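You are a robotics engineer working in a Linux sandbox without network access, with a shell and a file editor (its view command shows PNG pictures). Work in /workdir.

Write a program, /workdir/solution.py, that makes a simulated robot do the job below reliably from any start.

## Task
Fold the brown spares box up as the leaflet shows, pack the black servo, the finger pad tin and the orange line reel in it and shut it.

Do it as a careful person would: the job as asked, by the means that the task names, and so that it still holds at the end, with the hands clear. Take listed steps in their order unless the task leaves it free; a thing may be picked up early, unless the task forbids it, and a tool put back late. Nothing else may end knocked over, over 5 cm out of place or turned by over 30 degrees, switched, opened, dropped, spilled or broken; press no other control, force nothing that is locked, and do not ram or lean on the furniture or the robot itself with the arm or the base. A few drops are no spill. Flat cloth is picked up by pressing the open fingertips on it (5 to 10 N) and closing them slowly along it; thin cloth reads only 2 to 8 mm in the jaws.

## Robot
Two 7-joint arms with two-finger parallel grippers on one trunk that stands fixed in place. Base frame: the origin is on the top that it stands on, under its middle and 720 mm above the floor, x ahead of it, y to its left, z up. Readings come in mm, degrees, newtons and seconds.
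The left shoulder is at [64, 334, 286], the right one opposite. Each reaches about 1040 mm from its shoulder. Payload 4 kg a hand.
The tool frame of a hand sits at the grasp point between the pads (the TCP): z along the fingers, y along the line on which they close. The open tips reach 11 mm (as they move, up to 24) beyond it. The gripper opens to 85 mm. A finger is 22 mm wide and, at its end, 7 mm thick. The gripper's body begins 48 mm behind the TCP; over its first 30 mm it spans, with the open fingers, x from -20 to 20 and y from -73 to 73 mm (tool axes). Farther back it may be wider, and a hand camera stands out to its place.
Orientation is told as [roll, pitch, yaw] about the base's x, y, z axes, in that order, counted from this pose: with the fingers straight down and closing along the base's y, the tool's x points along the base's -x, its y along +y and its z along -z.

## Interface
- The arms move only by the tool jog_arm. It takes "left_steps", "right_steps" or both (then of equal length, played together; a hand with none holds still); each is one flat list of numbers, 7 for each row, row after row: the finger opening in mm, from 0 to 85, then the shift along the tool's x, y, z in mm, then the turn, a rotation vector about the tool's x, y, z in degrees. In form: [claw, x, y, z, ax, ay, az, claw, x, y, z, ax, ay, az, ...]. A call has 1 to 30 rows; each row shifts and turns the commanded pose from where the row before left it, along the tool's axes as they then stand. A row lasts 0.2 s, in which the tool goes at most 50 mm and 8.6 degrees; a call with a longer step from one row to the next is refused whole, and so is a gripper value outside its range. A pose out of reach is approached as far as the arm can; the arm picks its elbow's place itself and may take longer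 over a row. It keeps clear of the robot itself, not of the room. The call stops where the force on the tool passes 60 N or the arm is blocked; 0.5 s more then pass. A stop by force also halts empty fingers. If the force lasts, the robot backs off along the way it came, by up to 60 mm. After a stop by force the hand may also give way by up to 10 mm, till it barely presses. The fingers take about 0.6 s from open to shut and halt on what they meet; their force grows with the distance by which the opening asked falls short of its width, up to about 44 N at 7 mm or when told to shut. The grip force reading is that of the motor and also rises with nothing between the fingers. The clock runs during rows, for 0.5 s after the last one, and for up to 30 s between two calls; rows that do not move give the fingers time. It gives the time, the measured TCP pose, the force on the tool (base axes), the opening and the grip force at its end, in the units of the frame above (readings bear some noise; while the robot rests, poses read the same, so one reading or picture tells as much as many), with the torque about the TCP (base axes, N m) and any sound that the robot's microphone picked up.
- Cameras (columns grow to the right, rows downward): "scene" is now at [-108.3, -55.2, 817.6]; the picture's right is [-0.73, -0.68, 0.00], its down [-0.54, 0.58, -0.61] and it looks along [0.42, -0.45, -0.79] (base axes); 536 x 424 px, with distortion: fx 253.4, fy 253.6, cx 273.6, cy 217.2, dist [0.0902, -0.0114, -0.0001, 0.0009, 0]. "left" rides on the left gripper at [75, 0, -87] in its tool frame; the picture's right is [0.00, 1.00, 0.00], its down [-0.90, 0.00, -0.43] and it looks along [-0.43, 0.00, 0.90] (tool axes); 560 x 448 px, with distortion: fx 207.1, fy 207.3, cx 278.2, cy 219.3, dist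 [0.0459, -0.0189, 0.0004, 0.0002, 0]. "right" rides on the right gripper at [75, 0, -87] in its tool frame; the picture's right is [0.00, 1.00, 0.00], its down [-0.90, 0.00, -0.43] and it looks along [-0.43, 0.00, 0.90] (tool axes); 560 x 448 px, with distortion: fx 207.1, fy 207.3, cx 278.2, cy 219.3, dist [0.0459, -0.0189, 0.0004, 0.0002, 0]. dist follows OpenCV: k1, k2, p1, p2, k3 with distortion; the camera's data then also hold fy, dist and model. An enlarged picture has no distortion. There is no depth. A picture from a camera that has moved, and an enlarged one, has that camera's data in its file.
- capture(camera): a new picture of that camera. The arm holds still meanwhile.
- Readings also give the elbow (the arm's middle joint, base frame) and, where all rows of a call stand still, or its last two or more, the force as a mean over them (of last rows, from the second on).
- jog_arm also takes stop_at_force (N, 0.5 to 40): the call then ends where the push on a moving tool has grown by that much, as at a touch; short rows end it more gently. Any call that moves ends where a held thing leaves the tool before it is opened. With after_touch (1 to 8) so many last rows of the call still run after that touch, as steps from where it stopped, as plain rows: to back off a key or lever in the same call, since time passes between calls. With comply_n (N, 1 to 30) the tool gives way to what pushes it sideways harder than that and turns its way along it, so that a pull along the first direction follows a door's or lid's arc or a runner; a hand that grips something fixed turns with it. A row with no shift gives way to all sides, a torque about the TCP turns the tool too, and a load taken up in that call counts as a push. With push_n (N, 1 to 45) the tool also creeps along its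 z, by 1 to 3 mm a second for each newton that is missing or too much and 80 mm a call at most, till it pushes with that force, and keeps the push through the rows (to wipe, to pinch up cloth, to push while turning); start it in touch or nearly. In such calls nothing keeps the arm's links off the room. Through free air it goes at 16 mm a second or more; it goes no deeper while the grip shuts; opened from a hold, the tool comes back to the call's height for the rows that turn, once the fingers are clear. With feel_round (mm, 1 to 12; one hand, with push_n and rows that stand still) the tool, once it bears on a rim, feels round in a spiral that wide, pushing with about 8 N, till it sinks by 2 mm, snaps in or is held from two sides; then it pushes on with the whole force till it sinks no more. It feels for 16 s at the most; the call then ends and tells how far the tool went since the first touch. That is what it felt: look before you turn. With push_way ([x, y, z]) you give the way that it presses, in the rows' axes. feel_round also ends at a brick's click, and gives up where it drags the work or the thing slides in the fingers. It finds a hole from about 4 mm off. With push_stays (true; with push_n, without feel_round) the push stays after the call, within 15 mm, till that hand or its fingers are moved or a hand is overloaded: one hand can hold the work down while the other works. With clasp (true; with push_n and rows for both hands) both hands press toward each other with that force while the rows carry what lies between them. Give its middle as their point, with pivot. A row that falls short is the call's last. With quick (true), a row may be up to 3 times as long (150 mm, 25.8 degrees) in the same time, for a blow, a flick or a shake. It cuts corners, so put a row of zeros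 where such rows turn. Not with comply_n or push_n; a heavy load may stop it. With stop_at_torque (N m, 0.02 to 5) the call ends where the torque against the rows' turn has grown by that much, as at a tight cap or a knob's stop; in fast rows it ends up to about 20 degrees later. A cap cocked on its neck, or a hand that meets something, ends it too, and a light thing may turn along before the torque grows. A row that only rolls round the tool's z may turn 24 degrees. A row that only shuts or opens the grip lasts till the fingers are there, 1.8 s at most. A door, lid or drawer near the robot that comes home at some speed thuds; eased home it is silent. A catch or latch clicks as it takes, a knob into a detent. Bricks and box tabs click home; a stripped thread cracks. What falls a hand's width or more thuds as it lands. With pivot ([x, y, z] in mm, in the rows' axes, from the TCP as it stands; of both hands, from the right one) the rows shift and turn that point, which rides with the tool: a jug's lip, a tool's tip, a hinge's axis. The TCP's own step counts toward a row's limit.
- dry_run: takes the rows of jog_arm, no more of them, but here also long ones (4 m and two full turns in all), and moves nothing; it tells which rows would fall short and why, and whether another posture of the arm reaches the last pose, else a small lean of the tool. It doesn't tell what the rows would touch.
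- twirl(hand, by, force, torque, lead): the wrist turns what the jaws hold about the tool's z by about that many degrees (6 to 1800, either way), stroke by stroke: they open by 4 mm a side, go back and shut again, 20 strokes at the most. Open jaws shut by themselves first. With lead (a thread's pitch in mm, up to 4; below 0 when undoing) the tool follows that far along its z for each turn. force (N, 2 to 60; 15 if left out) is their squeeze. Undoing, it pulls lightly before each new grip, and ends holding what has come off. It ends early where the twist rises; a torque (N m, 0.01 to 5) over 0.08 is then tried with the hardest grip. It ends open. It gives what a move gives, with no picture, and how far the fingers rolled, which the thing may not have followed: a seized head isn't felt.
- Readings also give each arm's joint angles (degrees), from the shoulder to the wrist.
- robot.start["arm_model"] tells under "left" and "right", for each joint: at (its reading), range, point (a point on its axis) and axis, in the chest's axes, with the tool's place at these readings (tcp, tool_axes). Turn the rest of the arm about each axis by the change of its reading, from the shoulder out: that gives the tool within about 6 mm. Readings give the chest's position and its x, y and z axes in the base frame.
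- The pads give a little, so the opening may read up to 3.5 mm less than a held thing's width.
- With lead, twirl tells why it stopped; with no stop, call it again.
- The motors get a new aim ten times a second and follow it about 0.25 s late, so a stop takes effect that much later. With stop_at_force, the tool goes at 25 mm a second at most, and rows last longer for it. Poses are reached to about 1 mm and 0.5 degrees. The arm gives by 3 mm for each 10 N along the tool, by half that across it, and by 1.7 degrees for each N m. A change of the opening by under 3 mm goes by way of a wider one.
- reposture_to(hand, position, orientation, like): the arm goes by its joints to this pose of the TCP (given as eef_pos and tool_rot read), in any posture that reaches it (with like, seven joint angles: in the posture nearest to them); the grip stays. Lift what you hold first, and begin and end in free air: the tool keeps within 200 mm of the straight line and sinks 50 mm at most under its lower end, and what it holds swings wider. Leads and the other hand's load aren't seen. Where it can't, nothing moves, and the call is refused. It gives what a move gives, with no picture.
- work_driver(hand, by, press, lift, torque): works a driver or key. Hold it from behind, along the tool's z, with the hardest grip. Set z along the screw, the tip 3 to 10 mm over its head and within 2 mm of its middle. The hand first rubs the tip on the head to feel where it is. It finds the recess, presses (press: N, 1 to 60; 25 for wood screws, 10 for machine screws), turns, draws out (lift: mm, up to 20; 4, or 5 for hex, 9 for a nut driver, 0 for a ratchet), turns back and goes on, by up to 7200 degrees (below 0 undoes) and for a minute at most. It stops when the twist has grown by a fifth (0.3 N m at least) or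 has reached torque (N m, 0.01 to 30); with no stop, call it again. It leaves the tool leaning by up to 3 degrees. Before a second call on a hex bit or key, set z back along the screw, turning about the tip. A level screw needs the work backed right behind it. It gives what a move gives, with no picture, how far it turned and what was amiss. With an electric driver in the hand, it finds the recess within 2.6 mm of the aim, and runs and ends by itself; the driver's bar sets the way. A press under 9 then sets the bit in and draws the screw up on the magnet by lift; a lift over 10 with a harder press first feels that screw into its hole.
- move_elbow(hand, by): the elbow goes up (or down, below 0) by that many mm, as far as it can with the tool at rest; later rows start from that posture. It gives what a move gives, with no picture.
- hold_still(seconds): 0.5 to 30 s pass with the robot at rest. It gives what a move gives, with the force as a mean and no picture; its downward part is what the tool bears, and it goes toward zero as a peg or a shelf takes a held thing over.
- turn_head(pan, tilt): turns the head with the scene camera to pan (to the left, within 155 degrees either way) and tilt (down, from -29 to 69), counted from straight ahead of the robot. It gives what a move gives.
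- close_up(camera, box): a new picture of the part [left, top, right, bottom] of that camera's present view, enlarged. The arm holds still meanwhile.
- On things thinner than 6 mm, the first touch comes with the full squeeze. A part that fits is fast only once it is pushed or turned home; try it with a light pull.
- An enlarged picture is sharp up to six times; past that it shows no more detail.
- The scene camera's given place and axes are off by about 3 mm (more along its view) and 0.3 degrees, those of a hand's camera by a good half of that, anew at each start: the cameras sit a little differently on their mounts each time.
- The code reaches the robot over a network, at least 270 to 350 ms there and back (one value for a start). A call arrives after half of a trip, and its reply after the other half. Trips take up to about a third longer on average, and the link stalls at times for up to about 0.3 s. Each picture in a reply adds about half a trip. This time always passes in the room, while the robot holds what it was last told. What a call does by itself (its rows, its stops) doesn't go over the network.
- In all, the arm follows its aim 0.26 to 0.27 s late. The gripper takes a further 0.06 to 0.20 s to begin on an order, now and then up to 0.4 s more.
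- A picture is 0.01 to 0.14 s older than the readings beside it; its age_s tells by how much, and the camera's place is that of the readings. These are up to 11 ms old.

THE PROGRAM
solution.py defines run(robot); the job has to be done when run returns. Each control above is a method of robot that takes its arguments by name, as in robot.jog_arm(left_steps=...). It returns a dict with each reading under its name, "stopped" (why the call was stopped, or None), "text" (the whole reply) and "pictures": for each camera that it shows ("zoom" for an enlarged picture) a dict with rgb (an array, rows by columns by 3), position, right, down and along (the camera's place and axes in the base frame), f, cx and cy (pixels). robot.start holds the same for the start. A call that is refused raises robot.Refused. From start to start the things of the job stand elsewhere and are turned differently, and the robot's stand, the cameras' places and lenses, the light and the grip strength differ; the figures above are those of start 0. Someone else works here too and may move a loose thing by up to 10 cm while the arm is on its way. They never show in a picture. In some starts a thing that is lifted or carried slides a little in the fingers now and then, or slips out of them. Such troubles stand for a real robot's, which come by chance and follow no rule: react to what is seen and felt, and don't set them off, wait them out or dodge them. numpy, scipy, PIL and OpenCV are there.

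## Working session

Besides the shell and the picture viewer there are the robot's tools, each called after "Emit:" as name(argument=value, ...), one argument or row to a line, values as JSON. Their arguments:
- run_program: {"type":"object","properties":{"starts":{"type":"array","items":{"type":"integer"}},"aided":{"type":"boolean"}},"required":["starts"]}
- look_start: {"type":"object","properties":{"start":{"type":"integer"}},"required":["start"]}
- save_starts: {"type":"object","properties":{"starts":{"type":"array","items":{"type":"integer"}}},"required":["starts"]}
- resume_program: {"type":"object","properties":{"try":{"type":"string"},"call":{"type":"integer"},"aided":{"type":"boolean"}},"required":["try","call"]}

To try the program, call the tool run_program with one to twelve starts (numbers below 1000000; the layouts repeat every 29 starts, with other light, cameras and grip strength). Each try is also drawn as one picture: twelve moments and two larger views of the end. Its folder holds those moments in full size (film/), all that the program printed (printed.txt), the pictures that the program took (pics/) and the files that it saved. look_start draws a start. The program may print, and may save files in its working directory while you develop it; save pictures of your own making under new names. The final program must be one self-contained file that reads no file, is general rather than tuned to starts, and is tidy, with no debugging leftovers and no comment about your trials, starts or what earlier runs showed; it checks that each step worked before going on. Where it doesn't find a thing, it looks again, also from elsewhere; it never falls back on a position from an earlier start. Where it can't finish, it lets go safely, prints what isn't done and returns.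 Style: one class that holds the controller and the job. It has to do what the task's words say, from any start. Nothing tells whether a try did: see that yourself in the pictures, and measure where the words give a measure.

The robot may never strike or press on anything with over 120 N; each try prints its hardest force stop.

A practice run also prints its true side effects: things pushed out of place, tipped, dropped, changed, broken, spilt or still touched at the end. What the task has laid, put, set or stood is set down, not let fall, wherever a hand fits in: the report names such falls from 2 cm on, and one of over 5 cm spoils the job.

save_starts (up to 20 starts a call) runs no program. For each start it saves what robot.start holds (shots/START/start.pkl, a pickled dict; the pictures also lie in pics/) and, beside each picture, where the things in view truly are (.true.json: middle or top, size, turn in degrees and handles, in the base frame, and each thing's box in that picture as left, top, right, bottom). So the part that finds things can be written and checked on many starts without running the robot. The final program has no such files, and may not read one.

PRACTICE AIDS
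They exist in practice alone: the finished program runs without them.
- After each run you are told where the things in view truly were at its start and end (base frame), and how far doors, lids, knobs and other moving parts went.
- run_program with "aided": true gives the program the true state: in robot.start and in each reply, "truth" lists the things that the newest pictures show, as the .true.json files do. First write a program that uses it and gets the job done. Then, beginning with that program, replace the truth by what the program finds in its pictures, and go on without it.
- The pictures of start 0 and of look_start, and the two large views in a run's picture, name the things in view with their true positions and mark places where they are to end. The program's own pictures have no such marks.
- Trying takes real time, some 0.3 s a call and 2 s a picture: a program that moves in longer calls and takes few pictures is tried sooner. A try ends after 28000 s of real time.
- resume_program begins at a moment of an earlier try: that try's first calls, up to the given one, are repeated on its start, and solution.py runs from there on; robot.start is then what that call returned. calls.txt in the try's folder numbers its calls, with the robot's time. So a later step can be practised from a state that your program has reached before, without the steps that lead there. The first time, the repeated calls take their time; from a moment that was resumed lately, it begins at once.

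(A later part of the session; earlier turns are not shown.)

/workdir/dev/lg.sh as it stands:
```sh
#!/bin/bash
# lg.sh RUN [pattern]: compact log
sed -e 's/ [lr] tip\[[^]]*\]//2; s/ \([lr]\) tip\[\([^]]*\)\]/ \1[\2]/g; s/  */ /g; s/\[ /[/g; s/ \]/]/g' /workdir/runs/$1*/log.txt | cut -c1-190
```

```bash
cd /workdir; cat src/g_drag.py src/g_place.py; cat dev/devjob.py dev/e20.py
```

```text
    # ------------------------------------------------------------------ sliding the blank

    @staticmethod
    def as_slide(place):
        """A place of the box as x and y of the middle of the blank, and its turn."""
        origin, axes = place
        return vec(*(origin + 85 * axes[:, 1])[:2], heading_of(axes))

    @staticmethod
    def from_slide(q):
        axes = turn(Z, q[..., 2].ravel()).reshape(*q.shape[:-1], 3, 3)
        return q * (1, 1, 0) - 85 * axes[..., 1], axes

    def rim(self, angles, spacing=30):
        """Points along the edges of all panels, in the box frame."""
        points = []
        for name, (R, t) in self.panel_frames(angles).items():
            outline = np.array([(x, y, CARD / 2) for x, y in PANELS[name][3]])
            for a, b in zip(outline, np.roll(outline, 1, 0)):
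                points += list(np.linspace(a, b, int(np.linalg.norm(b - a) / spacing) + 1, endpoint=False) @ R.T + t)
        return np.array(points)

    def blank_gap(self, q, rim):
        """Least distance of the blank, at these slide places, from the leaflet, the table's edges and the trunk."""
        origin, axes = self.from_slide(q)
        points = origin[..., None, :] + rim @ np.swapaxes(axes, -1, -2)
        trunk = np.where(rim[:, 2] > 5, self.trunk_gap(points) + 8, 99)
        edges = (self.table_gaps(points) + (0, 0, 0, 80)).min(-1)
        return np.minimum.reduce([self.leaflet_gap(points), edges, trunk]).min(-1)

    def slide_path(self, start, goal, done):
        """Slide places that lead the blank to its goal, clear of the room, and how much clearance they lack."""
        rim, t, rng = self.rim(self.angles_after(done), 45), np.linspace(0, 1, 25), np.random.default_rng(3)
        goal = vec(*goal[:2], start[2] + wrap(goal[2] - start[2]))
        ends = self.blank_gap(np.array([start, goal]), rim)
        rise = np.linalg.norm((goal - start) * (1, 1, 3)) / 8
        need = np.minimum.reduce([ends[0] - 2 + rise * t, ends[1] - 2 + rise * (1 - t), 0 * t + 25])
        bumps = np.stack([np.interp(t, (0, .25, .75, 1), weights) for weights in ((0, 1, 0, 0), (0, 0, 1, 0))], 1)
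        line, bend = start + t[:, None] * (goal - start), np.zeros((1, 2, 3))
        for spread in (1, .5, .25, 0):
            q = line + bumps @ bend
            lack = np.maximum(need - self.blank_gap(q, rim), 0).max(1)
            k = np.argmin(lack + np.linalg.norm(np.diff(q, axis=1) * (1, 1, 3), axis=2).sum(1) / 25)
            if lack[k] < 1:
                break
            noise = rng.normal(size=(60, 1, 3)) + .6 * rng.normal(size=(60, 2, 3))
            noise[0] = 0
            bend = bend[k] + spread * noise * (45, 45, 10 * bool(done))
        return q[k], lack[k]

    def handles(self):
        """Tool poses, in the box frame, that pinch a wall which stands up."""
        poses = []
        for name in ("right side", "left side"):
            if name in self.done:
                point, out = vec(*PANELS[name][1], 26), vec(*PANELS[name][2], 0)
                along = np.cross(Z, out)
                for station, flip, lean in itertools.product((-45, 0, 45), (90, -90), np.linspace(-42, 42, 7)):
                    R = self.tool_turn(np.degrees(np.arctan2(out[1], out[0])) + flip, lean * along[:2])
                    poses.append((point + (station - .5 * lean) * along - TIP[2] * R[:, 2], R, (lean / 20) ** 2))
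        p, R, cost = map(np.array, zip(*poses))
        free = self.card_gap(self.hand_balls(p, R, 36), self.angles, ("right side", "left side")) > 0
        return p[free], R[free], cost[free]

    def slide_poses(self, hand, path):
        """Ways for a hand to take the blank along a path: by a wall, or by a fingertip while all is flat."""
        origin, axes = self.from_slide(path)
        if self.done:
            p, R, cost = self.handles()
            return origin + np.einsum("kij,nj->nki", axes, p), axes @ R[:, None], cost
        spots = [(x, y, CARD) for x in (-50, 0, 50) for y in (-60, 0, 60, 190, 270)]
        ways = list(itertools.product(spots, (-90, 0, 90), (-40, -20, 0, 20, 40), (-25, 0, 25)))
        spot, style = np.array([way[0] for way in ways]), np.array([way[1:] for way in ways], float)
        at = origin + np.einsum("kij,nj->nki", axes, spot)
        span = at - self.shoulder[hand]
        bearing = np.degrees(np.arctan2(span[..., 1], span[..., 0]))
        R = turn(Z, bearing.ravel()).reshape(*bearing.shape, 3, 3) @ self.tool_turn(style[:, 0], style[:, 1:])[:, None]
        return at + self.tip_offset(R), R, (np.hypot(*style[:, 1:].T) / 12) ** 2 + np.abs(spot[:, 1] - 40) / 30

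    def plan_slide(self, path):
        """The hand and its poses that take the blank farthest along a path in one go."""
        best = (0, None, None, None)
        for hand in HANDS:
            p, R, cost = self.slide_poses(hand, path)
            margin, alive = np.full(len(p), 30.0), np.arange(len(p))
            for k in range(len(path)):
                balls, ease = self.arm_shape(hand, p[alive, k][:, None] + np.outer((0, 60), Z), R[alive, k][:, None], 30)
                margin[alive] = np.minimum(margin[alive], np.minimum(ease, self.room_gap(hand, balls)).min(1))
                alive = alive[margin[alive] > 5]
                if not len(alive):
                    break
                i = alive[np.argmax((margin - cost)[alive])]
                worth = 40 * k + margin[i] - cost[i] - np.linalg.norm(p[i, 0] - self.aim[hand].p) / 60
                if k and (best[1] is None or worth > best[0]):
                    best = (worth, hand, p[i, :k + 1], R[i, :k + 1])
        return best[1:]

    def slide(self, hand, p, R):
        """Takes hold of the blank and slides it through these poses; tells whether it was still there to take."""
        width, before = 36.0 if self.done else 0.0, self.place
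        above, way = Aim(p[0] + 60 * Z, R[0], width), [Aim(*pose) for pose in zip(p, R)]
        goals = {hand: above}
        if min(self.arms_apart(hand, aim, self.aim[OTHER[hand]]) for aim in way) < 50 or self.aim[OTHER[hand]].p[2] < 150:
            goals[OTHER[hand]] = self.aside(OTHER[hand], above, *way)
        self.bring(goals)
        self.find_box([hand])
        shift = self.place[0] + self.place[1] @ ((p[0] - before[0]) @ before[1]) - p[0]
        if np.linalg.norm(shift) > 15:
            return False
        way = [aim._replace(p=aim.p + shift * (1 - k / len(way)), step=20) for k, aim in enumerate(way)]
        if self.done:
            self.must_move({hand: [way[0]._replace(p=way[0].p + 50 * Z, width=width)] + [way[0]._replace(width=w) for w in (width, 16, 8)]})
            self.pinch(hand)
            self.must_move({hand: way[1:]})
            self.pinch(hand, width)
        else:
            self.must_move({hand: self.press(hand, way[0], 10)})
            down = self.aim[hand].p - way[0].p
            self.must_move({hand: [aim._replace(p=aim.p + down, step=14) for aim in way[1:]]})
        self.lift_off(hand)
        return True

    def slide_to(self, goal, names, later):
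        """Slides the blank to a slide place, in as many goes as it takes till these steps can be done there."""
        for _ in range(10):
            now = self.as_slide(self.place)
            goal = vec(*goal[:2], goal[2] if self.done else now[2])
            near = self.travel(now, goal) < 9
            if near or self.travel(now, goal) < 60 and self.steps_at(now, self.done, 6.0)[0][:len(names)] == names:
                self.clear_way([now[None]], later)
                return
            path = self.slide_path(now, goal, self.done)[0]
            self.clear_way([path], later)
            length = np.r_[0, np.cumsum(self.travel(path[:-1], path[1:]))]
            marks = np.linspace(0, length[-1], int(length[-1] / 24) + 2)
            path = np.stack([np.interp(marks, length, column) for column in path.T], 1)
            hand, p, R = self.plan_slide(path)
            if hand is None:
                break
            if self.slide(hand, p, R):
                self.relocate(path[len(p) - 1])
                self.find_box([hand])
        raise Setback("the blank could not be slid to where both hands reach it")

    # ------------------------------------------------------------------ choosing where to work

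    def step_for(self, name, done):
        """The ways to do a step, with all the card standing that may stand by then."""
        key = name, bool(done)
        if key not in self.steps:
            stage = next(k for k, names in enumerate(STAGES) if name in names)
            angles = self.angles_after([other for names in STAGES[:stage + 1] for other in names if other != name and done])
            build = {"front wall": self.front_step, "back wall": self.back_step, "lid": self.lid_step}
            self.steps[key] = build[name](angles) if name in build else (self.ear_step if "ear" in name else self.flap_step)(name, angles)
        return self.steps[key]

    @staticmethod
    def angles_after(done):
        """The angles at which the panels stand after these steps."""
        angles = {}
        for name in done:
            angles.update(FOLDED[name])
        return angles

    @staticmethod
    def next_steps(done):
        """The steps of which any may come next."""
        return next(([name for name in names if name not in done] for names in STAGES if set(names) - set(done)), [])

    def score_at(self, name, q, done):
        """How well a step can be done at a slide place; below zero it cannot."""
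        key = (name, bool(done), *q.round(1))
        if key not in self.scores:
            rim = self.rim(self.angles_after(done + [name] * (name != "lid")), 60)
            free = self.blank_gap(q, rim[rim[:, 2] > 5]) > 8
            self.scores[key] = self.rate_step(self.step_for(name, done), self.from_slide(q), 0.0)[0] if free else -99.0
        return self.scores[key]

    def steps_at(self, q, done, enough):
        """The steps that can be done in a row at a slide place, and the least of their scores."""
        names, least = [], 35.0
        while True:
            name = next((n for n in self.next_steps(done + names) if self.score_at(n, q, done + names) >= enough), None)
            if name is None:
                return names, least
            least = min(least, self.score_at(name, q, done + names))
            names.append(name)

    def candidates(self, now, done):
        """Slide places near both arms where the blank is clear of the room, the nearer ones likelier first.

        While all is flat the blank can only be shifted, not turned.
        """
        rng = np.random.default_rng(4)
        q = rng.uniform((40, -620, -180), (620, 480, 180), (40000 if done else 4000, 3))
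        q[:, 2] = q[:, 2] if done else now[2]
        q = q[np.maximum(*(np.linalg.norm(q[:, :2] - s[:2], axis=1) for s in self.shoulder.values())) < 880]
        luck, rim = rng.uniform(.4, 1, len(q)), self.rim(self.angles_after(done), 60)
        for part in (rim[::13], rim[::4], rim):
            free = self.blank_gap(q, part) > 20
            q, luck = q[free], luck[free]
        return q[np.argsort(self.travel(now, q) * luck)]

    @staticmethod
    def travel(a, b):
        """How far the blank's ends go between two slide places."""
        return np.hypot(np.linalg.norm((b - a)[..., :2], axis=-1), 3 * wrap((b - a)[..., 2]))

    def good_places(self, now, done, waiting):
        """Tries slide places from a list till enough are rated, and varies the best; gives them with their steps, the best first."""
        found, rng, rim = [], np.random.default_rng(5), self.rim(self.angles_after(done), 60)

        def consider(q):
            for enough in (8.0, 1.0):
                names, least = self.steps_at(q, done, enough)
                if names:
                    travel = self.travel(now, q)
                    worth = 12 * len(names) + min(least, 20) - 40 * (least < 8) + min(self.blank_gap(q, rim), 40) / 5
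                    found.append((worth - travel / 30 - 10 * (travel > 0), q, names))
                    found.sort(key=lambda entry: -entry[0])
                    return

        begun = len(self.scores)
        for q in waiting:
            consider(q)
            if found and len(self.scores) - begun > (450 if found[0][0] > 10 else 1200):
                break
        for _ in range(40 if found else 0):
            q = found[rng.integers(min(3, len(found)))][1] + rng.normal(size=3) * (18, 18, 6 * bool(done))
            if self.blank_gap(q, rim) > 20:
                consider(q)
        return [entry[1:] for entry in found[:8] + found[8::6]]

    def places(self, now, done):
        """Up to three choices, far apart, of where to do the next steps: the slide path to that place, and those steps."""
        offered = []

        def is_new(q):
            return len(offered) < 3 and all(self.travel(q, other) > 250 for other in offered)

        waiting = filter(is_new, [now, *self.candidates(now, done)])
        for _ in range(3):
            for q, names in self.good_places(now, done, waiting):
                if is_new(q):
                    path, lack = self.slide_path(now, q, done)
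                    if lack < 8:
                        offered.append(q)
                        yield path, names

    def plan_work(self, now, done, effort):
        """The slide paths and the steps at the end of each, for all that is left to do; None if there is no way."""
        if not self.next_steps(done):
            return []
        for path, names in self.places(now, done):
            rest = self.plan_work(path[-1], done + names, effort)
            if rest is not None:
                return [(path, names)] + rest
            if len(self.scores) > effort:
                break
        return None


import builtins, time, pickle, traceback, os
np.set_printoptions(precision=1, suppress=True, linewidth=220)
_log = open('log.txt', 'w')
def print(*a): builtins.print(*a, file=_log, flush=True)
SHORT = lambda n: ''.join(w[0] for w in n.split()).upper() if ' ' in n else n
OVERRIDE = False; MOST_FAILS = 4


class Dev(BoxJob):
    def __init__(self, robot):
        self.T = {}; self.ncall = 0; self.npic = 0
        if 'STATE' in globals():
            import base64
            sts = [pickle.loads(base64.b64decode(s)) for s in STATE]
            self.which = which = int(np.argmin([sum(np.linalg.norm(s['aim'][h][0] - robot.start[h + '_eef_pos']) for h in HANDS) for s in sts]))
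            self.__dict__.update(sts[which]); self.which = which; self.fails = 0; self.__dict__.setdefault('rolled', False); self.__dict__.setdefault('packed', set()); self.__dict__.setdefault('fallen', {}); self.robot = robot; self.reply = robot.start
            self.aim = {h: Aim(*x) for h, x in self.aim.items()}; self.steps, self.scores, self.shaped = {}, {}, (None, None); self.carrying = self.carrying and (*self.carrying[:2], Aim(*self.carrying[2]))
            self.npic = 0
        else:
            BoxJob.__init__(self, robot)
        self.fake = 'Fake' in str(type(robot)); self.cpu = time.process_time()
        self.upd(robot.start)

    def state(self):
        return {k: ({h: tuple(x) for h, x in v.items()} if k == 'aim' else (*v[:2], tuple(v[2])) if k == 'carrying' and v else v) for k, v in self.__dict__.items() if k not in ('robot', 'reply', 'steps', 'scores', 'shaped', 'shots')}

    def upd(self, r):
        new = {t['name'].replace('brown spares box', '').strip() or 'box': t for t in r.get('truth', []) or []}
        self.T.update(new)
        if 'box' in new:
            b = new['box']; o = vec(*b['centre'][:2], 0); yaw = b['yaw']; t = new.get('lid flap')
            if 'inside' in new: o = vec(*new['inside']['top'][:2], 0) + 2 * turn(Z, yaw)[:, 1] * -1
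            if t and 'lid' in self.T and 'back wall' in self.T and abs(self.T['lid']['now']) < 3 and abs(self.T['back wall']['now']) < 3:
                d = vec(*t['pivot']) - o; yaw += wrap(np.degrees(np.arctan2(d[1], d[0])) - 90 - yaw)
            self.tp = o, turn(Z, yaw)

    def call(self, name, **a):
        before = self.reply
        if not self.fake:
            with open('states.pkl', 'ab') as f: pickle.dump((self.ncall, self.state()), f)
        r = BoxJob.call(self, name, **a)
        keep = lambda d: {k: v for k, v in d.items() if k not in ('pictures', 'truth', 'arm_model')}
        if name in ('jog_arm', 'move_elbow') and not self.fake:
            with open('calls.pkl', 'ab') as f: pickle.dump((name, a, keep(before), keep(r)), f)
        self.upd(r); self.ncall += 1
        if self.fake and 'left_steps' in a and hasattr(self, 'inside'): self.clicks = 2
        if name == 'capture':
            p = r['pictures'][a['camera']]
            self.shots = getattr(self, 'shots', [])[-7:] + [({**p, 'rgb': cv2.imencode('.png', p['rgb'])[1]}, keep(self.reply))]
        if r.get('stopped'): print(self.ncall, 'STOP', name, r['stopped'][:110])
        for k in r:
            if 'leant' in k or 'touch' in k: print(self.ncall, 'KEY', k, r[k])
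        if name == 'move_elbow': print('  elbow', a['hand'], round(a['by']), before[a['hand'] + '_joint angles'][2], r[a['hand'] + '_joint angles'][2])
        return r

    def log_look(self, kind, n, state, *args):
        with open('looks.pkl', 'ab') as f: pickle.dump((self.ncall, kind, self.shots[-n:], state, args, dict(self.T), getattr(self, 'tp', None)), f)

    def truths(self):
        t = self.T['leaflet']; self.leaflet = (vec(*t['centre'][:2], 0), turn(Z, t['yaw']))
        self.place = self.tp
        for n in ITEMS:
            if n in self.T: self.items[n] = (vec(*self.T[n]['centre'][:2], self.T[n]['foot_top_z'][0]), self.T[n]['yaw'])

    def survey(self):
        if self.fake:
            self.find_table([self.view(p) for p in self.robot.start['pictures'].values()]); self.truths()
            self.limber_up(); return
        BoxJob.survey(self)
        print(self.ncall, self.reply['time'], 'survey', self.as_slide(self.place), self.leaflet[0], {SHORT(n): v[0][:2] for n, v in self.items.items()})
        if 'leaflet' in self.T: print('   leaflet error', self.leaflet[0][:2] - self.T['leaflet']['centre'][:2], round(wrap(heading_of(self.leaflet[1]) - self.T['leaflet']['yaw']), 1))

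    def look(self, *cameras):
        return [] if self.fake else BoxJob.look(self, *cameras)

    def find_box(self, cameras):
        if self.fake:
            self.guesses = self.guesses[:1]; self.angles = dict(self.guesses[0]); self.reply['time'] += .6 * len(cameras); return
        was, n, state = self.as_slide(self.place), self.ncall, pickle.loads(pickle.dumps(self.state()))
        try:
            BoxJob.find_box(self, cameras)
        finally:
            self.log_look('box', len(cameras) + (self.ncall - n > len(cameras)), state, cameras)
        s = f"{self.ncall} {self.reply['time']:.0f}   box {self.as_slide(self.place)} moved {self.travel(was, self.as_slide(self.place)):.1f}" + ' WIDE' * (self.ncall - n > len(cameras))
        if hasattr(self, 'tp'):
            e = (self.place[0] - self.tp[0]) @ self.tp[1]; a = wrap(heading_of(self.place[1]) - heading_of(self.tp[1]))
            off = {k: (round(v), round(self.T[k]['now'])) for k, v in self.angles.items() if k in self.T and abs(v - self.T[k]['now']) > 7}
            s += f" err {e[:2]} {a:.1f} " + ' '.join(f'{SHORT(k)}{v[0]}/{v[1]}' for k, v in off.items())
            if OVERRIDE and (np.linalg.norm(e) > 7 or abs(a) > 2.5): self.place = self.tp; s += ' OVERRIDDEN'
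        else: s += ' ' + ' '.join(f'{SHORT(k)}{v:.0f}' for k, v in self.angles.items() if abs(v - state['angles'].get(k, 0)) > 3)
        print(s)

    def spot_item(self, name, views):
        return False if self.fake else BoxJob.spot_item(self, name, views)

    def find_item(self, name, views):
        if self.fake: return True
        state = pickle.loads(pickle.dumps(self.state())); ok = BoxJob.find_item(self, name, views); self.log_look('item', 1, state, name)
        s = f"{self.ncall} {self.reply['time']:.0f}   {name} " + (f"{self.items[name][0]} {self.items[name][1]:.0f}" if ok else 'NOT SEEN')
        if ok and name in self.T: s += f" err {self.items[name][0][:2] - self.T[name]['centre'][:2]} {wrap(2 * (self.items[name][1] - self.T[name]['yaw'])) / 2 * (name == SERVO):.0f} tilt {self.T[name]['tilt']}"
        print(s); return ok

    def bring(self, goals):
        try: BoxJob.bring(self, goals)
        except Setback as e:
            if 'free way' in str(e):
                with open('brings.pkl', 'ab') as f: pickle.dump((self.state(), {h: tuple(g) for h, g in goals.items()}), f)
            raise

    def feel_edge(self, *a):
        return np.zeros(3) if self.fake else BoxJob.feel_edge(self, *a)

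    def check_grip(self):
        if not self.fake: BoxJob.check_grip(self)

    def raise_elbows(self):
        if not self.fake: BoxJob.raise_elbows(self)

    def plan_work(self, now, done, effort):
        if self.fake and not done and os.path.exists('plan.pkl') and not getattr(self, 'fails', 0): plan = pickle.load(open('plan.pkl', 'rb'))
        else: plan = BoxJob.plan_work(self, now, done, effort)
        if self.fake and not done: pickle.dump(plan, open('plan.pkl', 'wb'))
        if len(done) == len(self.done): print(self.ncall, 'PLAN', *[f"{p[-1].round().astype(int).tolist()}{','.join(map(SHORT, n))}" for p, n in plan or []], f'cpu {time.process_time() - self.cpu:.0f}')
        return plan

    def carry(self, name, spots, costs):
        print(self.ncall, f"{self.reply['time']:.0f} CARRY", name, self.items[name][0][:2], len(spots))
        ok = BoxJob.carry(self, name, spots, costs)
        if self.fake or not ok: print('   ->', ok and self.items[name][0][:2])
        return ok

    def slide(self, hand, p, R):
        print(self.ncall, f"{self.reply['time']:.0f} SLIDE", hand, len(p), 'at', (p[0] - self.place[0]) @ self.place[1], 'z', R[0][:, 2] @ self.place[1])
        return BoxJob.slide(self, hand, p, R)

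    def take_up(self, name, *a):
        self.inside = 1; r = BoxJob.take_up(self, name, *a); hand, _, push, hold = r
        lean = lambda R: np.degrees(np.arcsin(-R[:2, 2])).round().astype(int).tolist()
        hd = lambda R: round(heading_of(R))
        print(self.ncall, f"{self.reply['time']:.0f} STEP", SHORT(name), round(self.rate_step(self.step_for(name, self.done), self.place)[0]), hand, 'at', push['p'][0, :2].round(), hd(push['R'][0]), lean(push['R'][0]), 'hold', hold['p'][0, :2].round(), hd(hold['R'][0]), lean(hold['R'][0]))
        return r

    def ang(self):
        now = {k: round(v['now']) for k, v in self.T.items() if 'now' in v}; was = getattr(self, 'was', {})
        ch = {k: v for k, v in now.items() if abs(v - was.get(k, 0)) > (1 if 'lid' not in k else 0)}; self.was = {**was, **ch}
        return ' '.join(f"{SHORT(k)}{v}" for k, v in ch.items())

    def note(self, tag, *hands):
        if self.place is None or self.fake and 'setback' not in tag: return print(self.ncall, tag) if 'setback' in tag else None
        o, B = self.place; to, tB = getattr(self, 'tp', self.place)
        s = f"{self.reply['time']:.0f}   . {tag}:"
        for h in hands[:getattr(self, 'nh', 2)]:
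            p, R = self.pose(h); tip = p + self.reach(np.clip(self.reply[h + '_gripper_width'], 0, 85)) * R[:, 2]
            s += f" {h[0]} tip{(tip - o) @ B} e{np.round((p - self.aim[h].p) @ B).astype(int)} F{np.round(self.force(h) @ B).astype(int)}"
            if self.aim[h].width: s += f" w{self.reply[h + '_gripper_width']}/{self.reply[h + '_grip_force']}"
        tilt = self.T.get('box', {}).get('tilt')
        print(self.ncall, s, '|', self.ang(), *(['| box', np.round((to - o) @ B)[:2], round(np.degrees(np.arcsin((B.T @ tB)[1, 0])), 1), tilt or ''] if np.linalg.norm(to - o) > 4 or abs((B.T @ tB)[1, 0]) > .025 or tilt else []), self.reply.get('heard') or '')

    @staticmethod
    def reach(width):
        return np.sqrt(57.5 ** 2 - (width / 2 - 5.5) ** 2) - 33

    def attempt(self, action):
        def loud():
            try: action()
            except (Setback, self.robot.Refused):
                print('   in', ' < '.join(f.name for f in traceback.extract_tb(__import__('sys').exc_info()[2])[:1:-1])); self.fails = getattr(self, 'fails', 0) + 1; raise
        if getattr(self, 'fails', 0) >= MOST_FAILS and action == self.work: return 'too many setbacks'
        return BoxJob.attempt(self, loud)
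MOST_FAILS = 4


def run(robot):
    j = Dev(robot)
    try:
        j.run()
    except Exception:
        print(traceback.format_exc())
    print('END', j.reply['time'], 'cpu', round(time.process_time() - j.cpu), j.done[-1:], j.ang())
    builtins.print('end', j.reply['time'], j.done[-1:], 'setbacks', getattr(j, 'fails', 0))
```

```bash
cd /workdir; ls runs/062_start3; dev/lg.sh 062_start3 | awk '$1>=235' | head -80
```

```text
calls.pkl
calls.txt
film.png
log.txt
looks.pkl
printed.txt
solution.py
states.pkl
 elbow left 39 50.2 44.3
 leaflet error [-2. 0.5] 0.0
 elbow left 45 30.0 18.7
 elbow left 44 -33.4 -18.4
 elbow left 45 -33.0 -16.9
 elbow right 51 -33.2 -14.2
 elbow left 42 -27.3 -13.2
 elbow left 51 -37.7 -11.2
 elbow right 45 32.6 17.6
 elbow right 55 39.0 16.5
 elbow left 51 36.5 21.1
 elbow left 45 32.9 21.9
 elbow right 72 -44.3 -17.5
235 601 . pried: l[-132.1 248.9 23.4] e[-14 -1 5] F[-19 4 4] e[12 -4 18] F[9 -2 38] | LLW34 
236 606 . upright: l[-97.8 246.5 28.6] e[-5 -3 3] F[-5 1 2] e[10 -2 17] F[6 0 38] | LLW94 
237 608 . over 171.5: l[-67.8 247.6 7.7] e[-1 -3 4] F[-2 -2 5] e[10 -2 17] F[6 -2 40] | LLW170 
238 610 . over 174.2: l[-67.7 247.6 6.3] e[-1 -3 7] F[1 1 14] e[9 -2 17] F[6 -1 40] | LLW172 
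242 615 box [339. -129.9 54.8] moved 2.2 err [1. 0.9] 0.2 RBE86/68 LBE86/68 LF56/48
242 615 . done left lid wing: | LLW99 
242 615 CARRY black servo [341.5 563.] 1
245 629 black servo [341.5 562. 0.] 180 err [2.5 2.] 4 tilt 0
 in check_grip < check_grip < carry_to < carry < carry < pack
248 637 . setback: the black servo is not in the hand: | 
252 639 box [340. -129.9 55.] moved 1.1 err [1.7 0.1] 0.3 RBE86/68 LBE86/68 LF56/48
255 PLAN [340, -130, 55]BW [328, -141, 18]lid cpu 197
255 639 CARRY black servo [380. 570.] 1
 elbow left 43 35.5 23.5
258 677 black servo [379.5 565. 0.] 174 err [3.5 3.] 3 tilt 0
266 STOP jog_arm stopped in row 11 (left hand): the force on the tool changed by as much as was asked; the commanded pose now l
266 699 . set down: l[0.7 48.3 7.6] e[0 0 0] F[0 -1 0] | 
269 702 black servo [358.5 -146.5 3.] 164 err [-4.5 3.5] 4 tilt 0
269 702 CARRY finger pad tin [218.5 -401.5] 1
272 709 finger pad tin [218.5 -401.5 0.] 0 err [-0.5 -1.5] 0 tilt 0
279 STOP jog_arm stopped in row 11 (left hand): the force on the tool changed by as much as was asked; the commanded pose now l
279 725 . set down: l[-36.1 -7.5 10.8] e[0 0 0] F[1 -1 0] | 
282 728 finger pad tin [393.5 -206.5 3.] 0 err [-1.5 0.5] 0 tilt 0
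282 728 CARRY orange line reel [582. 559.5] 1
 elbow left 54 -43.9 -14.4
287 746 orange line reel [582. 559. 0.] 0 err [-1. 0.] 0 tilt 0
 elbow left 59 -36.3 -14.0
299 STOP jog_arm stopped in row 11 (left hand): the force on the tool changed by as much as was asked; the commanded pose now l
299 778 . set down: l[35.4 -6.6 12.3] e[0 0 0] F[0 1 1] | 
302 781 orange line reel [516. -150. 3.] 40 err [82. 4.] 0 tilt 0
302 781 CARRY orange line reel [516. -150.] 1
304 786 orange line reel [436. -156. 3.] 0 err [2. -2.] 0 tilt 0
306 791 orange line reel [436. -154.5 3.] 0 err [2. -0.5] 0 tilt 0
312 STOP jog_arm stopped in row 12 (left hand): the force on the tool changed by as much as was asked; the commanded pose now l
312 803 . set down: l[35.5 -7.5 9.8] e[0 0 0] F[-1 0 1] | 
315 806 orange line reel [384. -66. 3.] 0 err [-49. 89.] 0 tilt 0
315 806 CARRY orange line reel [384. -66.] 1
317 811 orange line reel [435. -155. 3.] 0 err [2. 0.] 0 tilt 0
319 814 orange line reel [388. -66. 3.] 0 err [-45. 89.] 0 tilt 0
321 816 orange line reel [435. -155. 3.] 0 err [2. 0.] 0 tilt 0
323 819 orange line reel [433. -153. 3.] 0 err [0. 2.] 0 tilt 0
329 STOP jog_arm stopped in row 11 (left hand): the force on the tool changed by as much as was asked; the commanded pose now l
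329 832 . set down: l[36. -8. 10.1] e[0 0 0] F[1 1 2] | 
332 835 orange line reel [437.5 -155.5 3.] 0 err [2.5 -1.5] 0 tilt 0
336 843 box [341. -131.9 55.1] moved 2.3 err [0.9 -1.9] 0.5 RBE86/68 LBE86/68 LF56/48
336 843 STEP BW 35 left at [81. 277.] -91 [-9, 4] hold [-40. -61.] -90 [-1, -2]
339 855 . raised: l[88.2 118.6 166.7] e[4 1 -4] F[5 7 -7] | RLW96 RBE70 lid70 LBE69 | box [1. -5.] -2.1 7 
341 861 . let go: l[81.4 218.9 119.] e[-3 -7 2] F[0 1 0] w29.8/0.1 | RLW98 lid26 LF46 
344 864 box [340. -132.9 55.8] moved 2.7 err [1.4 -1.1] 0.8 RBE86/70 LBE86/70 LF58/46 BW12/0 lid9/26
344 864 . done back wall: | 
344 864 SLIDE right 6 at [91.5 -45. 50.2] z [0. 0. -1.]
347 877 box [340. -134.4 55.] moved 3.0 err [-1.1 -2.] -0.0 RBE86/70 LBE86/70 LF58/46 BW24/0 lid5/26
353 889 box [326. -139.2 18.3] moved 2.5 err [-1.2 -0.6] 0.3 RBE86/70 LBE86/70 LF58/46 BW24/0 lid5/25
 elbow right 49 36.3 19.3
362 909 box [317. -109.2 19.2] moved 31.4 WIDE err [0.8 30.7] 1.2 RBE86/70 LBE86/70 LF60/46 BW24/0 lid5/25
368 922 box [329. -135.2 17.9] moved 28.9 WIDE err [2.4 2.2] -0.1 RBE86/70 LBE86/70 LF58/46 BW18/0 lid4/25
374 935 box [317. -108.7 19.2] moved 29.3 WIDE err [1. 31.2] 1.2 RBE86/70 LBE86/70 LF62/46 BW24/0 lid5/25
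 in take_up < take_up < shut_lid < fold
374 935 . setback: the box did not stay where it was seen: | lid25 | box [-2. -31.] -1.2 
380 948 box [319.5 -115.2 19.2] moved 7.0 WIDE err [1.4 24.2] 1.2 RBE86/70 LBE86/70 LF62/46 BW22/0 lid5/25
380 PLAN [320, -115, 19]lid cpu 267
386 972 box [327.5 -128.7 17.5] moved 16.4 WIDE err [2.4 8.9] -0.5 RBE86/70 LBE86/70 LF60/46 BW23/0 lid-1/25
392 990 box [318. -110.2 19.2] moved 21.4 WIDE err [1.5 29.4] 1.2 RBE86/70 LBE86/70 LF60/46 BW24/0 lid4/25
398 1007 box [327. -127.2 17.4] moved 19.9 WIDE err [2.2 10.5] -0.6 RBE86/70 LBE86/70 LF60/46 BW21/0 lid2/25
 in take_up < take_up < shut_lid < fold
398 1007 . setback: the box did not stay where it was seen: | | box [-2. -10.] 0.6 
402 1018 box [329.5 -139.2 18.3] moved 12.5 err [2.2 -1.7] 0.3 RBE86/70 LBE86/70 LF56/46 BW16/0 lid5/25
```

```bash
cd /workdir; dev/lg.sh 062_start25 | grep -v '^ *elbow' | awk '($1<=32) || ($1>=80 && $1<=92)' | head -50; echo ......;  dev/lg.sh 062_start25 | tail -42
```

```text
2 3.1 survey [64. -89. -0.5] [431. -208.5 0.] {'BS': array([8., -434.]), 'FPT': array([220., -406.]), 'OLR': array([324., -486.])}
2 PLAN [64, -89, 0]RS [225, 105, -23]LS,RFE,RBE [248, 172, -77]LBE [169, 181, -54]LFE [188, 36, 6]FW,RLW,LLW [212, -109, -1]LF,BW,lid cpu 280
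2 3 CARRY black servo [8. -434.] 65
6 40 black servo [-2. -430. 0.] -9 err [-1. -2.] 2 tilt 0
12 STOP jog_arm stopped in row 11 (right hand): the force on the tool changed by as much as was asked; the commanded pose now 
12 55 . set down: r[17.6 -346.6 10.] e[0 0 0] F[-1 0 0] | | box [-9. -0.] -0.5 
15 58 black servo [72.5 -521. 0.] 0 err [0.5 -3.] 1 tilt 0
15 58 CARRY finger pad tin [220. -406.] 56
17 64 finger pad tin [202. -418. 0.] 0 err [-1. 1.] -0 tilt 0
19 70 . setback: the finger pad tin is not in the hand: | | box [-9. -0.] -0.5 
26 77 box [54.5 -89.5 -0.9] moved 9.6 WIDE err [-0.8 -0.5] 0.1 
29 PLAN [54, -89, -1]RS [216, 137, -40]LS,RFE,RBE [331, 168, -46]LFE,LBE [185, 29, 7]FW,RLW,LLW [212, -109, -1]LF,BW,lid cpu 747
86 271 box [217.9 134. -42.6] moved 6.1 err [-1.1 -3.7] -0.6 
86 271 STEP RFE 8 right at [140. -99.] -5 [9, 3] hold [1. 68.] -135 [2, -4]
87 STOP jog_arm stopped in row 22 (left hand): the force on the tool passed its limit at 60 N (the readings are from after the
87 278 . setback: a move ended early (stopped in row 22 (left hand): the force on the tool passed its limit at 60 N (the readings are from after the stop); the commanded pose is now the meas
92 283 box [220.4 149. -42.9] moved 15.2 err [1.2 -2.8] 0.1 RFE86/57
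92 PLAN [313, 196, -51]RFE,LFE,RBE,LBE [185, 29, 7]FW,RLW,LLW [212, -109, -1]LF,BW,lid cpu 813
92 283 SLIDE right 6 at [91.5 -45. 50.2] z [0. 0. -1.]
......
256 718 . pried: l[21.7 372.6 24.6] e[-2 7 1] F[1 19 7] e[5 -4 13] F[2 -11 36] | LF36 
257 723 . upright: l[22.6 337.4 27.2] e[0 1 0] F[0 5 0] e[5 -1 15] F[1 -7 38] | LF98 
258 725 . over 108.2: l[21.6 330.2 30.4] e[-1 2 0] F[1 4 0] e[5 -1 15] F[2 -6 37] | LF110 
261 727 box [212. -107.6 -0.9] moved 1.0 err [0.7 1.4] 0.2 
261 727 . done lid flap: | LF57 
261 727 CARRY black servo [72.5 -521.] 1
264 739 black servo [73.5 -521. 0.] 0 err [1.5 -3.] 1 tilt 0
271 STOP jog_arm stopped in row 11 (right hand): the force on the tool changed by as much as was asked; the commanded pose now 
271 756 . set down: r[-1.8 47.6 10.] e[0 0 0] F[0 0 0] | 
274 759 black servo [208. -146. 3.] -260 err [136. 372.] -79 tilt 0
274 759 CARRY finger pad tin [188. -522.] 1
276 764 finger pad tin [181. -520. 0.] 0 err [-9. 3.] -0 tilt 179
282 STOP jog_arm stopped in row 10 (right hand): the force on the tool changed by as much as was asked; the commanded pose now 
282 778 . set down: r[-37.2 -9.1 16.] e[0 0 0] F[0 0 0] | 
285 781 finger pad tin [182.5 -191.5 3.] 0 err [-0.5 0.5] 0 tilt 180
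285 781 CARRY orange line reel [324. -486.] 1
288 789 orange line reel [310. -499.5 0.] 0 err [-1. -0.5] 0 tilt 0
294 STOP jog_arm stopped in row 12 (right hand): the force on the tool changed by as much as was asked; the commanded pose now 
294 804 . set down: r[32.3 -4.2 8.] e[0 0 0] F[-1 0 0] | 
297 807 orange line reel [245.5 -197.5 3.] 0 err [0.5 -0.5] -0 tilt 0
302 818 box [212. -108.6 -1.6] moved 2.5 err [-0.4 0.4] -0.6 RLW106/97
302 818 STEP BW 22 left at [-81. 275.] -91 [9, -8] hold [7. -54.] -88 [17, 15]
305 830 . raised: l[-85.5 116.1 173.4] e[-2 2 4] F[-2 5 6] | RBE89 BW80 lid-5 LLW98 LF48 
307 834 . let go: l[-83.1 224.3 118.4] e[1 -2 1] F[0 -1 0] w29.7/0.0 | RBE87 lid4 LLW99 LF47 
310 837 box [214. -108.1 -2.6] moved 3.6 err [0.1 1.] -0.6 LF54/47 BW24/80
310 837 . done back wall: | 
315 851 box [213.5 -107.6 -1.9] moved 2.4 err [0.7 1.5] 0.1 LF57/47 lid-4/4
315 851 STEP lid 25 left at [8. 368.] 93 [20, 18] hold [10. -118.] -95 [23, -21]
316 856 . behind: l[-3. 359.5 43.8] e[-3 1 0] F[0 0 -1] e[2 -1 1] F[0 0 1] | BW28 
317 861 . raise: l[-1. 104.1 194.8] e[-1 0 -1] F[1 0 0] e[2 -1 1] F[0 0 0] | BW80 lid14 
318 865 . raise: l[-1. 79.9 67.7] e[-1 1 -1] F[0 1 4] e[2 -1 1] F[0 0 0] | RBE90 BW90 LBE90 lid55 
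319 867 . clamp: l[-1.5 94.5 52.3] e[1 -2 11] F[0 -1 24] e[2 -1 1] F[0 0 0] | lid66 
320 868 . feel: r[1.2 -107.8 38.7] e[2 -2 0] F[1 -4 0] | LFE91 lid67 
321 871 . tuck 20: r[-0.5 -112.4 59.2] e[0 0 1] F[1 -2 0] | lid65 LF70 
322 873 . tuck 0: r[-0.3 -92.5 58.9] e[0 0 1] F[1 -2 -1] | lid61 LF99 
323 876 . lower: l[-0.9 95.5 53.5] e[1 0 11] F[-1 5 23] e[0 -1 1] F[0 -1 1] | lid72 LLW98 LF66 
324 880 . press: l[-0.7 94.7 51.6] e[1 -1 9] F[-1 1 17] e[0 1 4] F[0 1 9] | lid88 LF5 
328 885 box [213.5 -109.1 -2.] moved 1.5 err [0.6 -0.] -0.0 LF88/23 BW72/86 lid89/75
328 885 . done lid: | BW86 lid75 LF23 
 elbow right 43 39.6 27.0
The box is folded, packed and shut.
END 900.6 cpu 892 ['lid'] BW49 LBE88 lid51 LF24
```

```bash
cd /workdir; cat > dev/lg.sh <<'E'
#!/bin/bash
# lg.sh RUN [from] [to]: compact log
sed -e 's/ [lr] tip\[[^]]*\]//2; s/ \([lr]\) tip\[\([^]]*\)\]/ \1[\2]/g; s/  */ /g; s/\[ /[/g; s/ \]/]/g' /workdir/runs/$1/log.txt | grep -v '^ *elbow' | grep -v 'changed by as much as was asked' | awk -v a=${2:-0} -v b=${3:-9999} '{if ($1+0>0) n=$1+0; if (n>=a && n<=b) print}' | cut -c1-170
E
for s in 0 22 26; do echo == $s; dev/lg.sh 062_start$s | grep -n -m1 setback; done; dev/lg.sh 062_start0 | grep -A8 'STEP BW' | head -12; cat dev/calls.py
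```

```text
== 0
131:258 664 . setback: the box was not seen: | | box [-0. -26.] -1.8 
== 22
81:155 426 . setback: the tabs were not heard to click home: | 
== 26
116:219 588 . setback: the lid flap did not stay folded: | 
230 591 STEP BW 34 left at [81. 280.] -93 [-9, 16] hold [-40. -61.] -90 [-1, -2]
233 603 . raised: l[87.3 118. 163.] e[4 6 -7] F[5 6 -6] | WT88 IW91 lid65 RLW96 LF6 | box [1. -13.] -2.7 4 
235 608 . let go: l[80.5 217.5 119.] e[-3 -5 1] F[0 0 0] w30.0/0.0 | LBE75 lid24 RLW98 LF26 | box [-1. -5.] 0.3 
238 610 box [375.3 -342.7 66.3] moved 2.9 err [0.8 3.3] 0.3 LBE86/75 LF58/26 BW12/0 lid6/24
238 610 . done back wall: | 
246 630 box [341.3 -335.7 69.] moved 35.6 WIDE err [-2.8 37.3] 3.0 LBE86/75 LF58/26 BW24/0 lid5/24
252 648 box [353.3 -336.7 67.8] moved 12.5 WIDE err [-0.5 25.9] 1.8 LBE86/75 LF58/26 BW21/0 lid5/24
 in find_box < find_box < take_up < take_up < shut_lid < fold
258 664 . setback: the box was not seen: | | box [-0. -26.] -1.8 
import sys,pickle; sys.path.insert(0,'dev')
import numpy as np
from scipy.spatial.transform import Rotation as Rot
DOWN=np.diag([-1.,1,-1]); V=lambda *a:np.array(a,float)
exec(open('dev/kin.py').read())
np.set_printoptions(precision=1,suppress=True,linewidth=200)
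C=[];f=open('runs/021_start17/calls.pkl','rb')
try:
    while 1: C.append(pickle.load(f))
except EOFError: pass
st=pickle.load(open('shots/17/start.pkl','rb'))
arm={h:Arm(st['arm_model'][h],np.array(st['chest position'])) for h in ('left','right')}
def sim(h,q,rows,W=None,L=300):
    a=arm[h]; q=np.radians([q]); p,R,_,_=a.fk(q); p=p[0];R=R[0]
    for r in rows:
        for k in range(2):
            p=p+R@r[1:4]/2; R=R@Rot.from_rotvec(np.radians(r[4:])/2).as_matrix(); q,ok,P=a.ik(q,p,R)
    return np.degrees(q[0])
if __name__=='__main__':
  n=0
  for name,a,b,r in C:
    if name=='jog_arm':
        for h in arm:
            if h+'_steps' in a:
                rows=np.reshape(a[h+'_steps'],(-1,7)); q0=np.array(b[h+'_joint angles']); q1=np.array(r[h+'_joint angles'])
                if np.abs(q1-q0).max()>30 and n<22:
                    n+=1; print(h[0],len(rows),round(r['time']-b['time'],1),q0,'->',q1,'minnorm err',sim(h,q0,rows)-q1)
```

```bash
cd /workdir; grep -h -A3 'STEP BW' runs/0[45]*/log.txt runs/06*/log.txt | grep -v elbow | sed -e 's/  */ /g; s/\[ /[/g' | grep -E 'STEP|raised' | cut -c1-150 | tail -40
```

```text
350 933 STEP BW 30 left at [88. 275.] -90 [0, -8] hold [-40. -61.] -90 [-1, -2]
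353 945 . raised: l tip[87.5 119.1 173.7] e[0 2 3] F[-1 6 9] | RLW90 LBE89 
326 861 STEP BW 35 left at [81. 277.] -91 [-9, 4] hold [-40. -61.] -90 [-1, -2]
329 874 . raised: l tip[84.8 118. 173.7] e[1 1 4] F[1 2 2] | RBE89 BW77 LBE89 
230 591 STEP BW 34 left at [81. 280.] -93 [-9, 16] hold [-40. -61.] -90 [-1, -2]
233 603 . raised: l tip[87.3 118. 163. ] e[4 6 -7] F[5 6 -6] | WT88 IW91 lid65 RLW96 LF6 | box [1. -13.] -2.7 4 
302 818 STEP BW 22 left at [-81. 275.] -91 [9, -8] hold [7. -54.] -88 [17, 15]
305 830 . raised: l tip[-85.5 116.1 173.4] e[-2 2 4] F[-2 5 6] | RBE89 BW80 lid-5 LLW98 LF48 
336 843 STEP BW 35 left at [81. 277.] -91 [-9, 4] hold [-40. -61.] -90 [-1, -2]
339 855 . raised: l tip[88.2 118.6 166.7] e[4 1 -4] F[5 7 -7] | RLW96 RBE70 lid70 LBE69 | box [1. -5.] -2.1 7 
```

```bash
cd /workdir; for s in 3 0 25 22 26 9; do echo == $s; dev/lg.sh 062_start$s | grep -E '\|.*[RL]BE[0-9-]' | grep -v ' box \[.*moved' | sed -E 's/^([0-9]+) ([0-9]+) \. ([a-z ]+[a-z]).*\| (.*[RL]BE.*)/\2 \3: \4/' | sed -E 's/ (RS|LS|RFE|LFE|FW|WT|IW|RLW|LLW|LF)-?[0-9]+//g; s/\| box.*//' | tr '\n' ';' | cut -c1-700; echo; done
```

```text
== 3
155 over: RBE-28 ;156 over: RBE-71 ;159 done right side: RBE-35 ;198 over: LBE-26 ;200 over: LBE-77 ;203 done left side: LBE-37 ;269 swept: RBE154 ;274 nudged: RBE68 ;407 swept: LBE149 ;412 nudged: LBE67 ;855 raised: RBE70 lid70 LBE69 ;

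== 0
99 over: RBE-30 ;100 over: RBE-77 ;104 done right side: RBE-37 ;133 over: LBE-31 ;134 over: LBE-74 ;138 done left side: LBE-36 ;237 swept: RBE157 ;242 nudged: RBE89 ;317 swept: LBE158 ;322 nudged: LBE71 ;608 let go: LBE75 lid24 ;

== 25
162 over: RBE-31 ;164 over: RBE-78 ;167 done right side: RBE-38 ;246 over: LBE-38 lid-1 ;247 over: LBE-77 ;251 done left side: LBE-37 lid0 ;414 swept: RBE154 ;420 nudged: RBE87 ;457 swept: LBE155 ;462 nudged: LBE88 ;830 raised: RBE89 BW80 lid-5 ;834 let go: RBE87 lid4 ;865 raise: RBE90 BW90 LBE90 lid55 ;

== 22
100 over: RBE-28 ;101 over: RBE-77 ;104 done right side: RBE-37 ;132 over: LBE-30 ;133 over: LBE-77 ;137 done left side: LBE-37 ;235 swept: RBE151 ;240 nudged: RBE85 ;346 swept: LBE155 ;352 nudged: LBE71 ;

== 26
198 over: RBE-29 ;199 over: RBE-77 ;202 done right side: RBE-37 ;230 over: LBE-30 ;231 over: LBE-76 ;235 done left side: LBE-37 ;332 swept: RBE149 ;338 nudged: RBE84 ;389 swept: LBE151 ;394 nudged: LBE68 ;

== 9
159 over: RBE-33 ;160 over: RBE-79 ;163 done right side: RBE-38 ;197 over: LBE-29 ;198 over: LBE-78 ;201 done left side: LBE-38 ;263 swept: RBE153 ;268 nudged: RBE69 ;344 swept: LBE151 ;349 nudged: LBE69 ;

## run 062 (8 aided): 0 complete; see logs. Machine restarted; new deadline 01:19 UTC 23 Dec
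```

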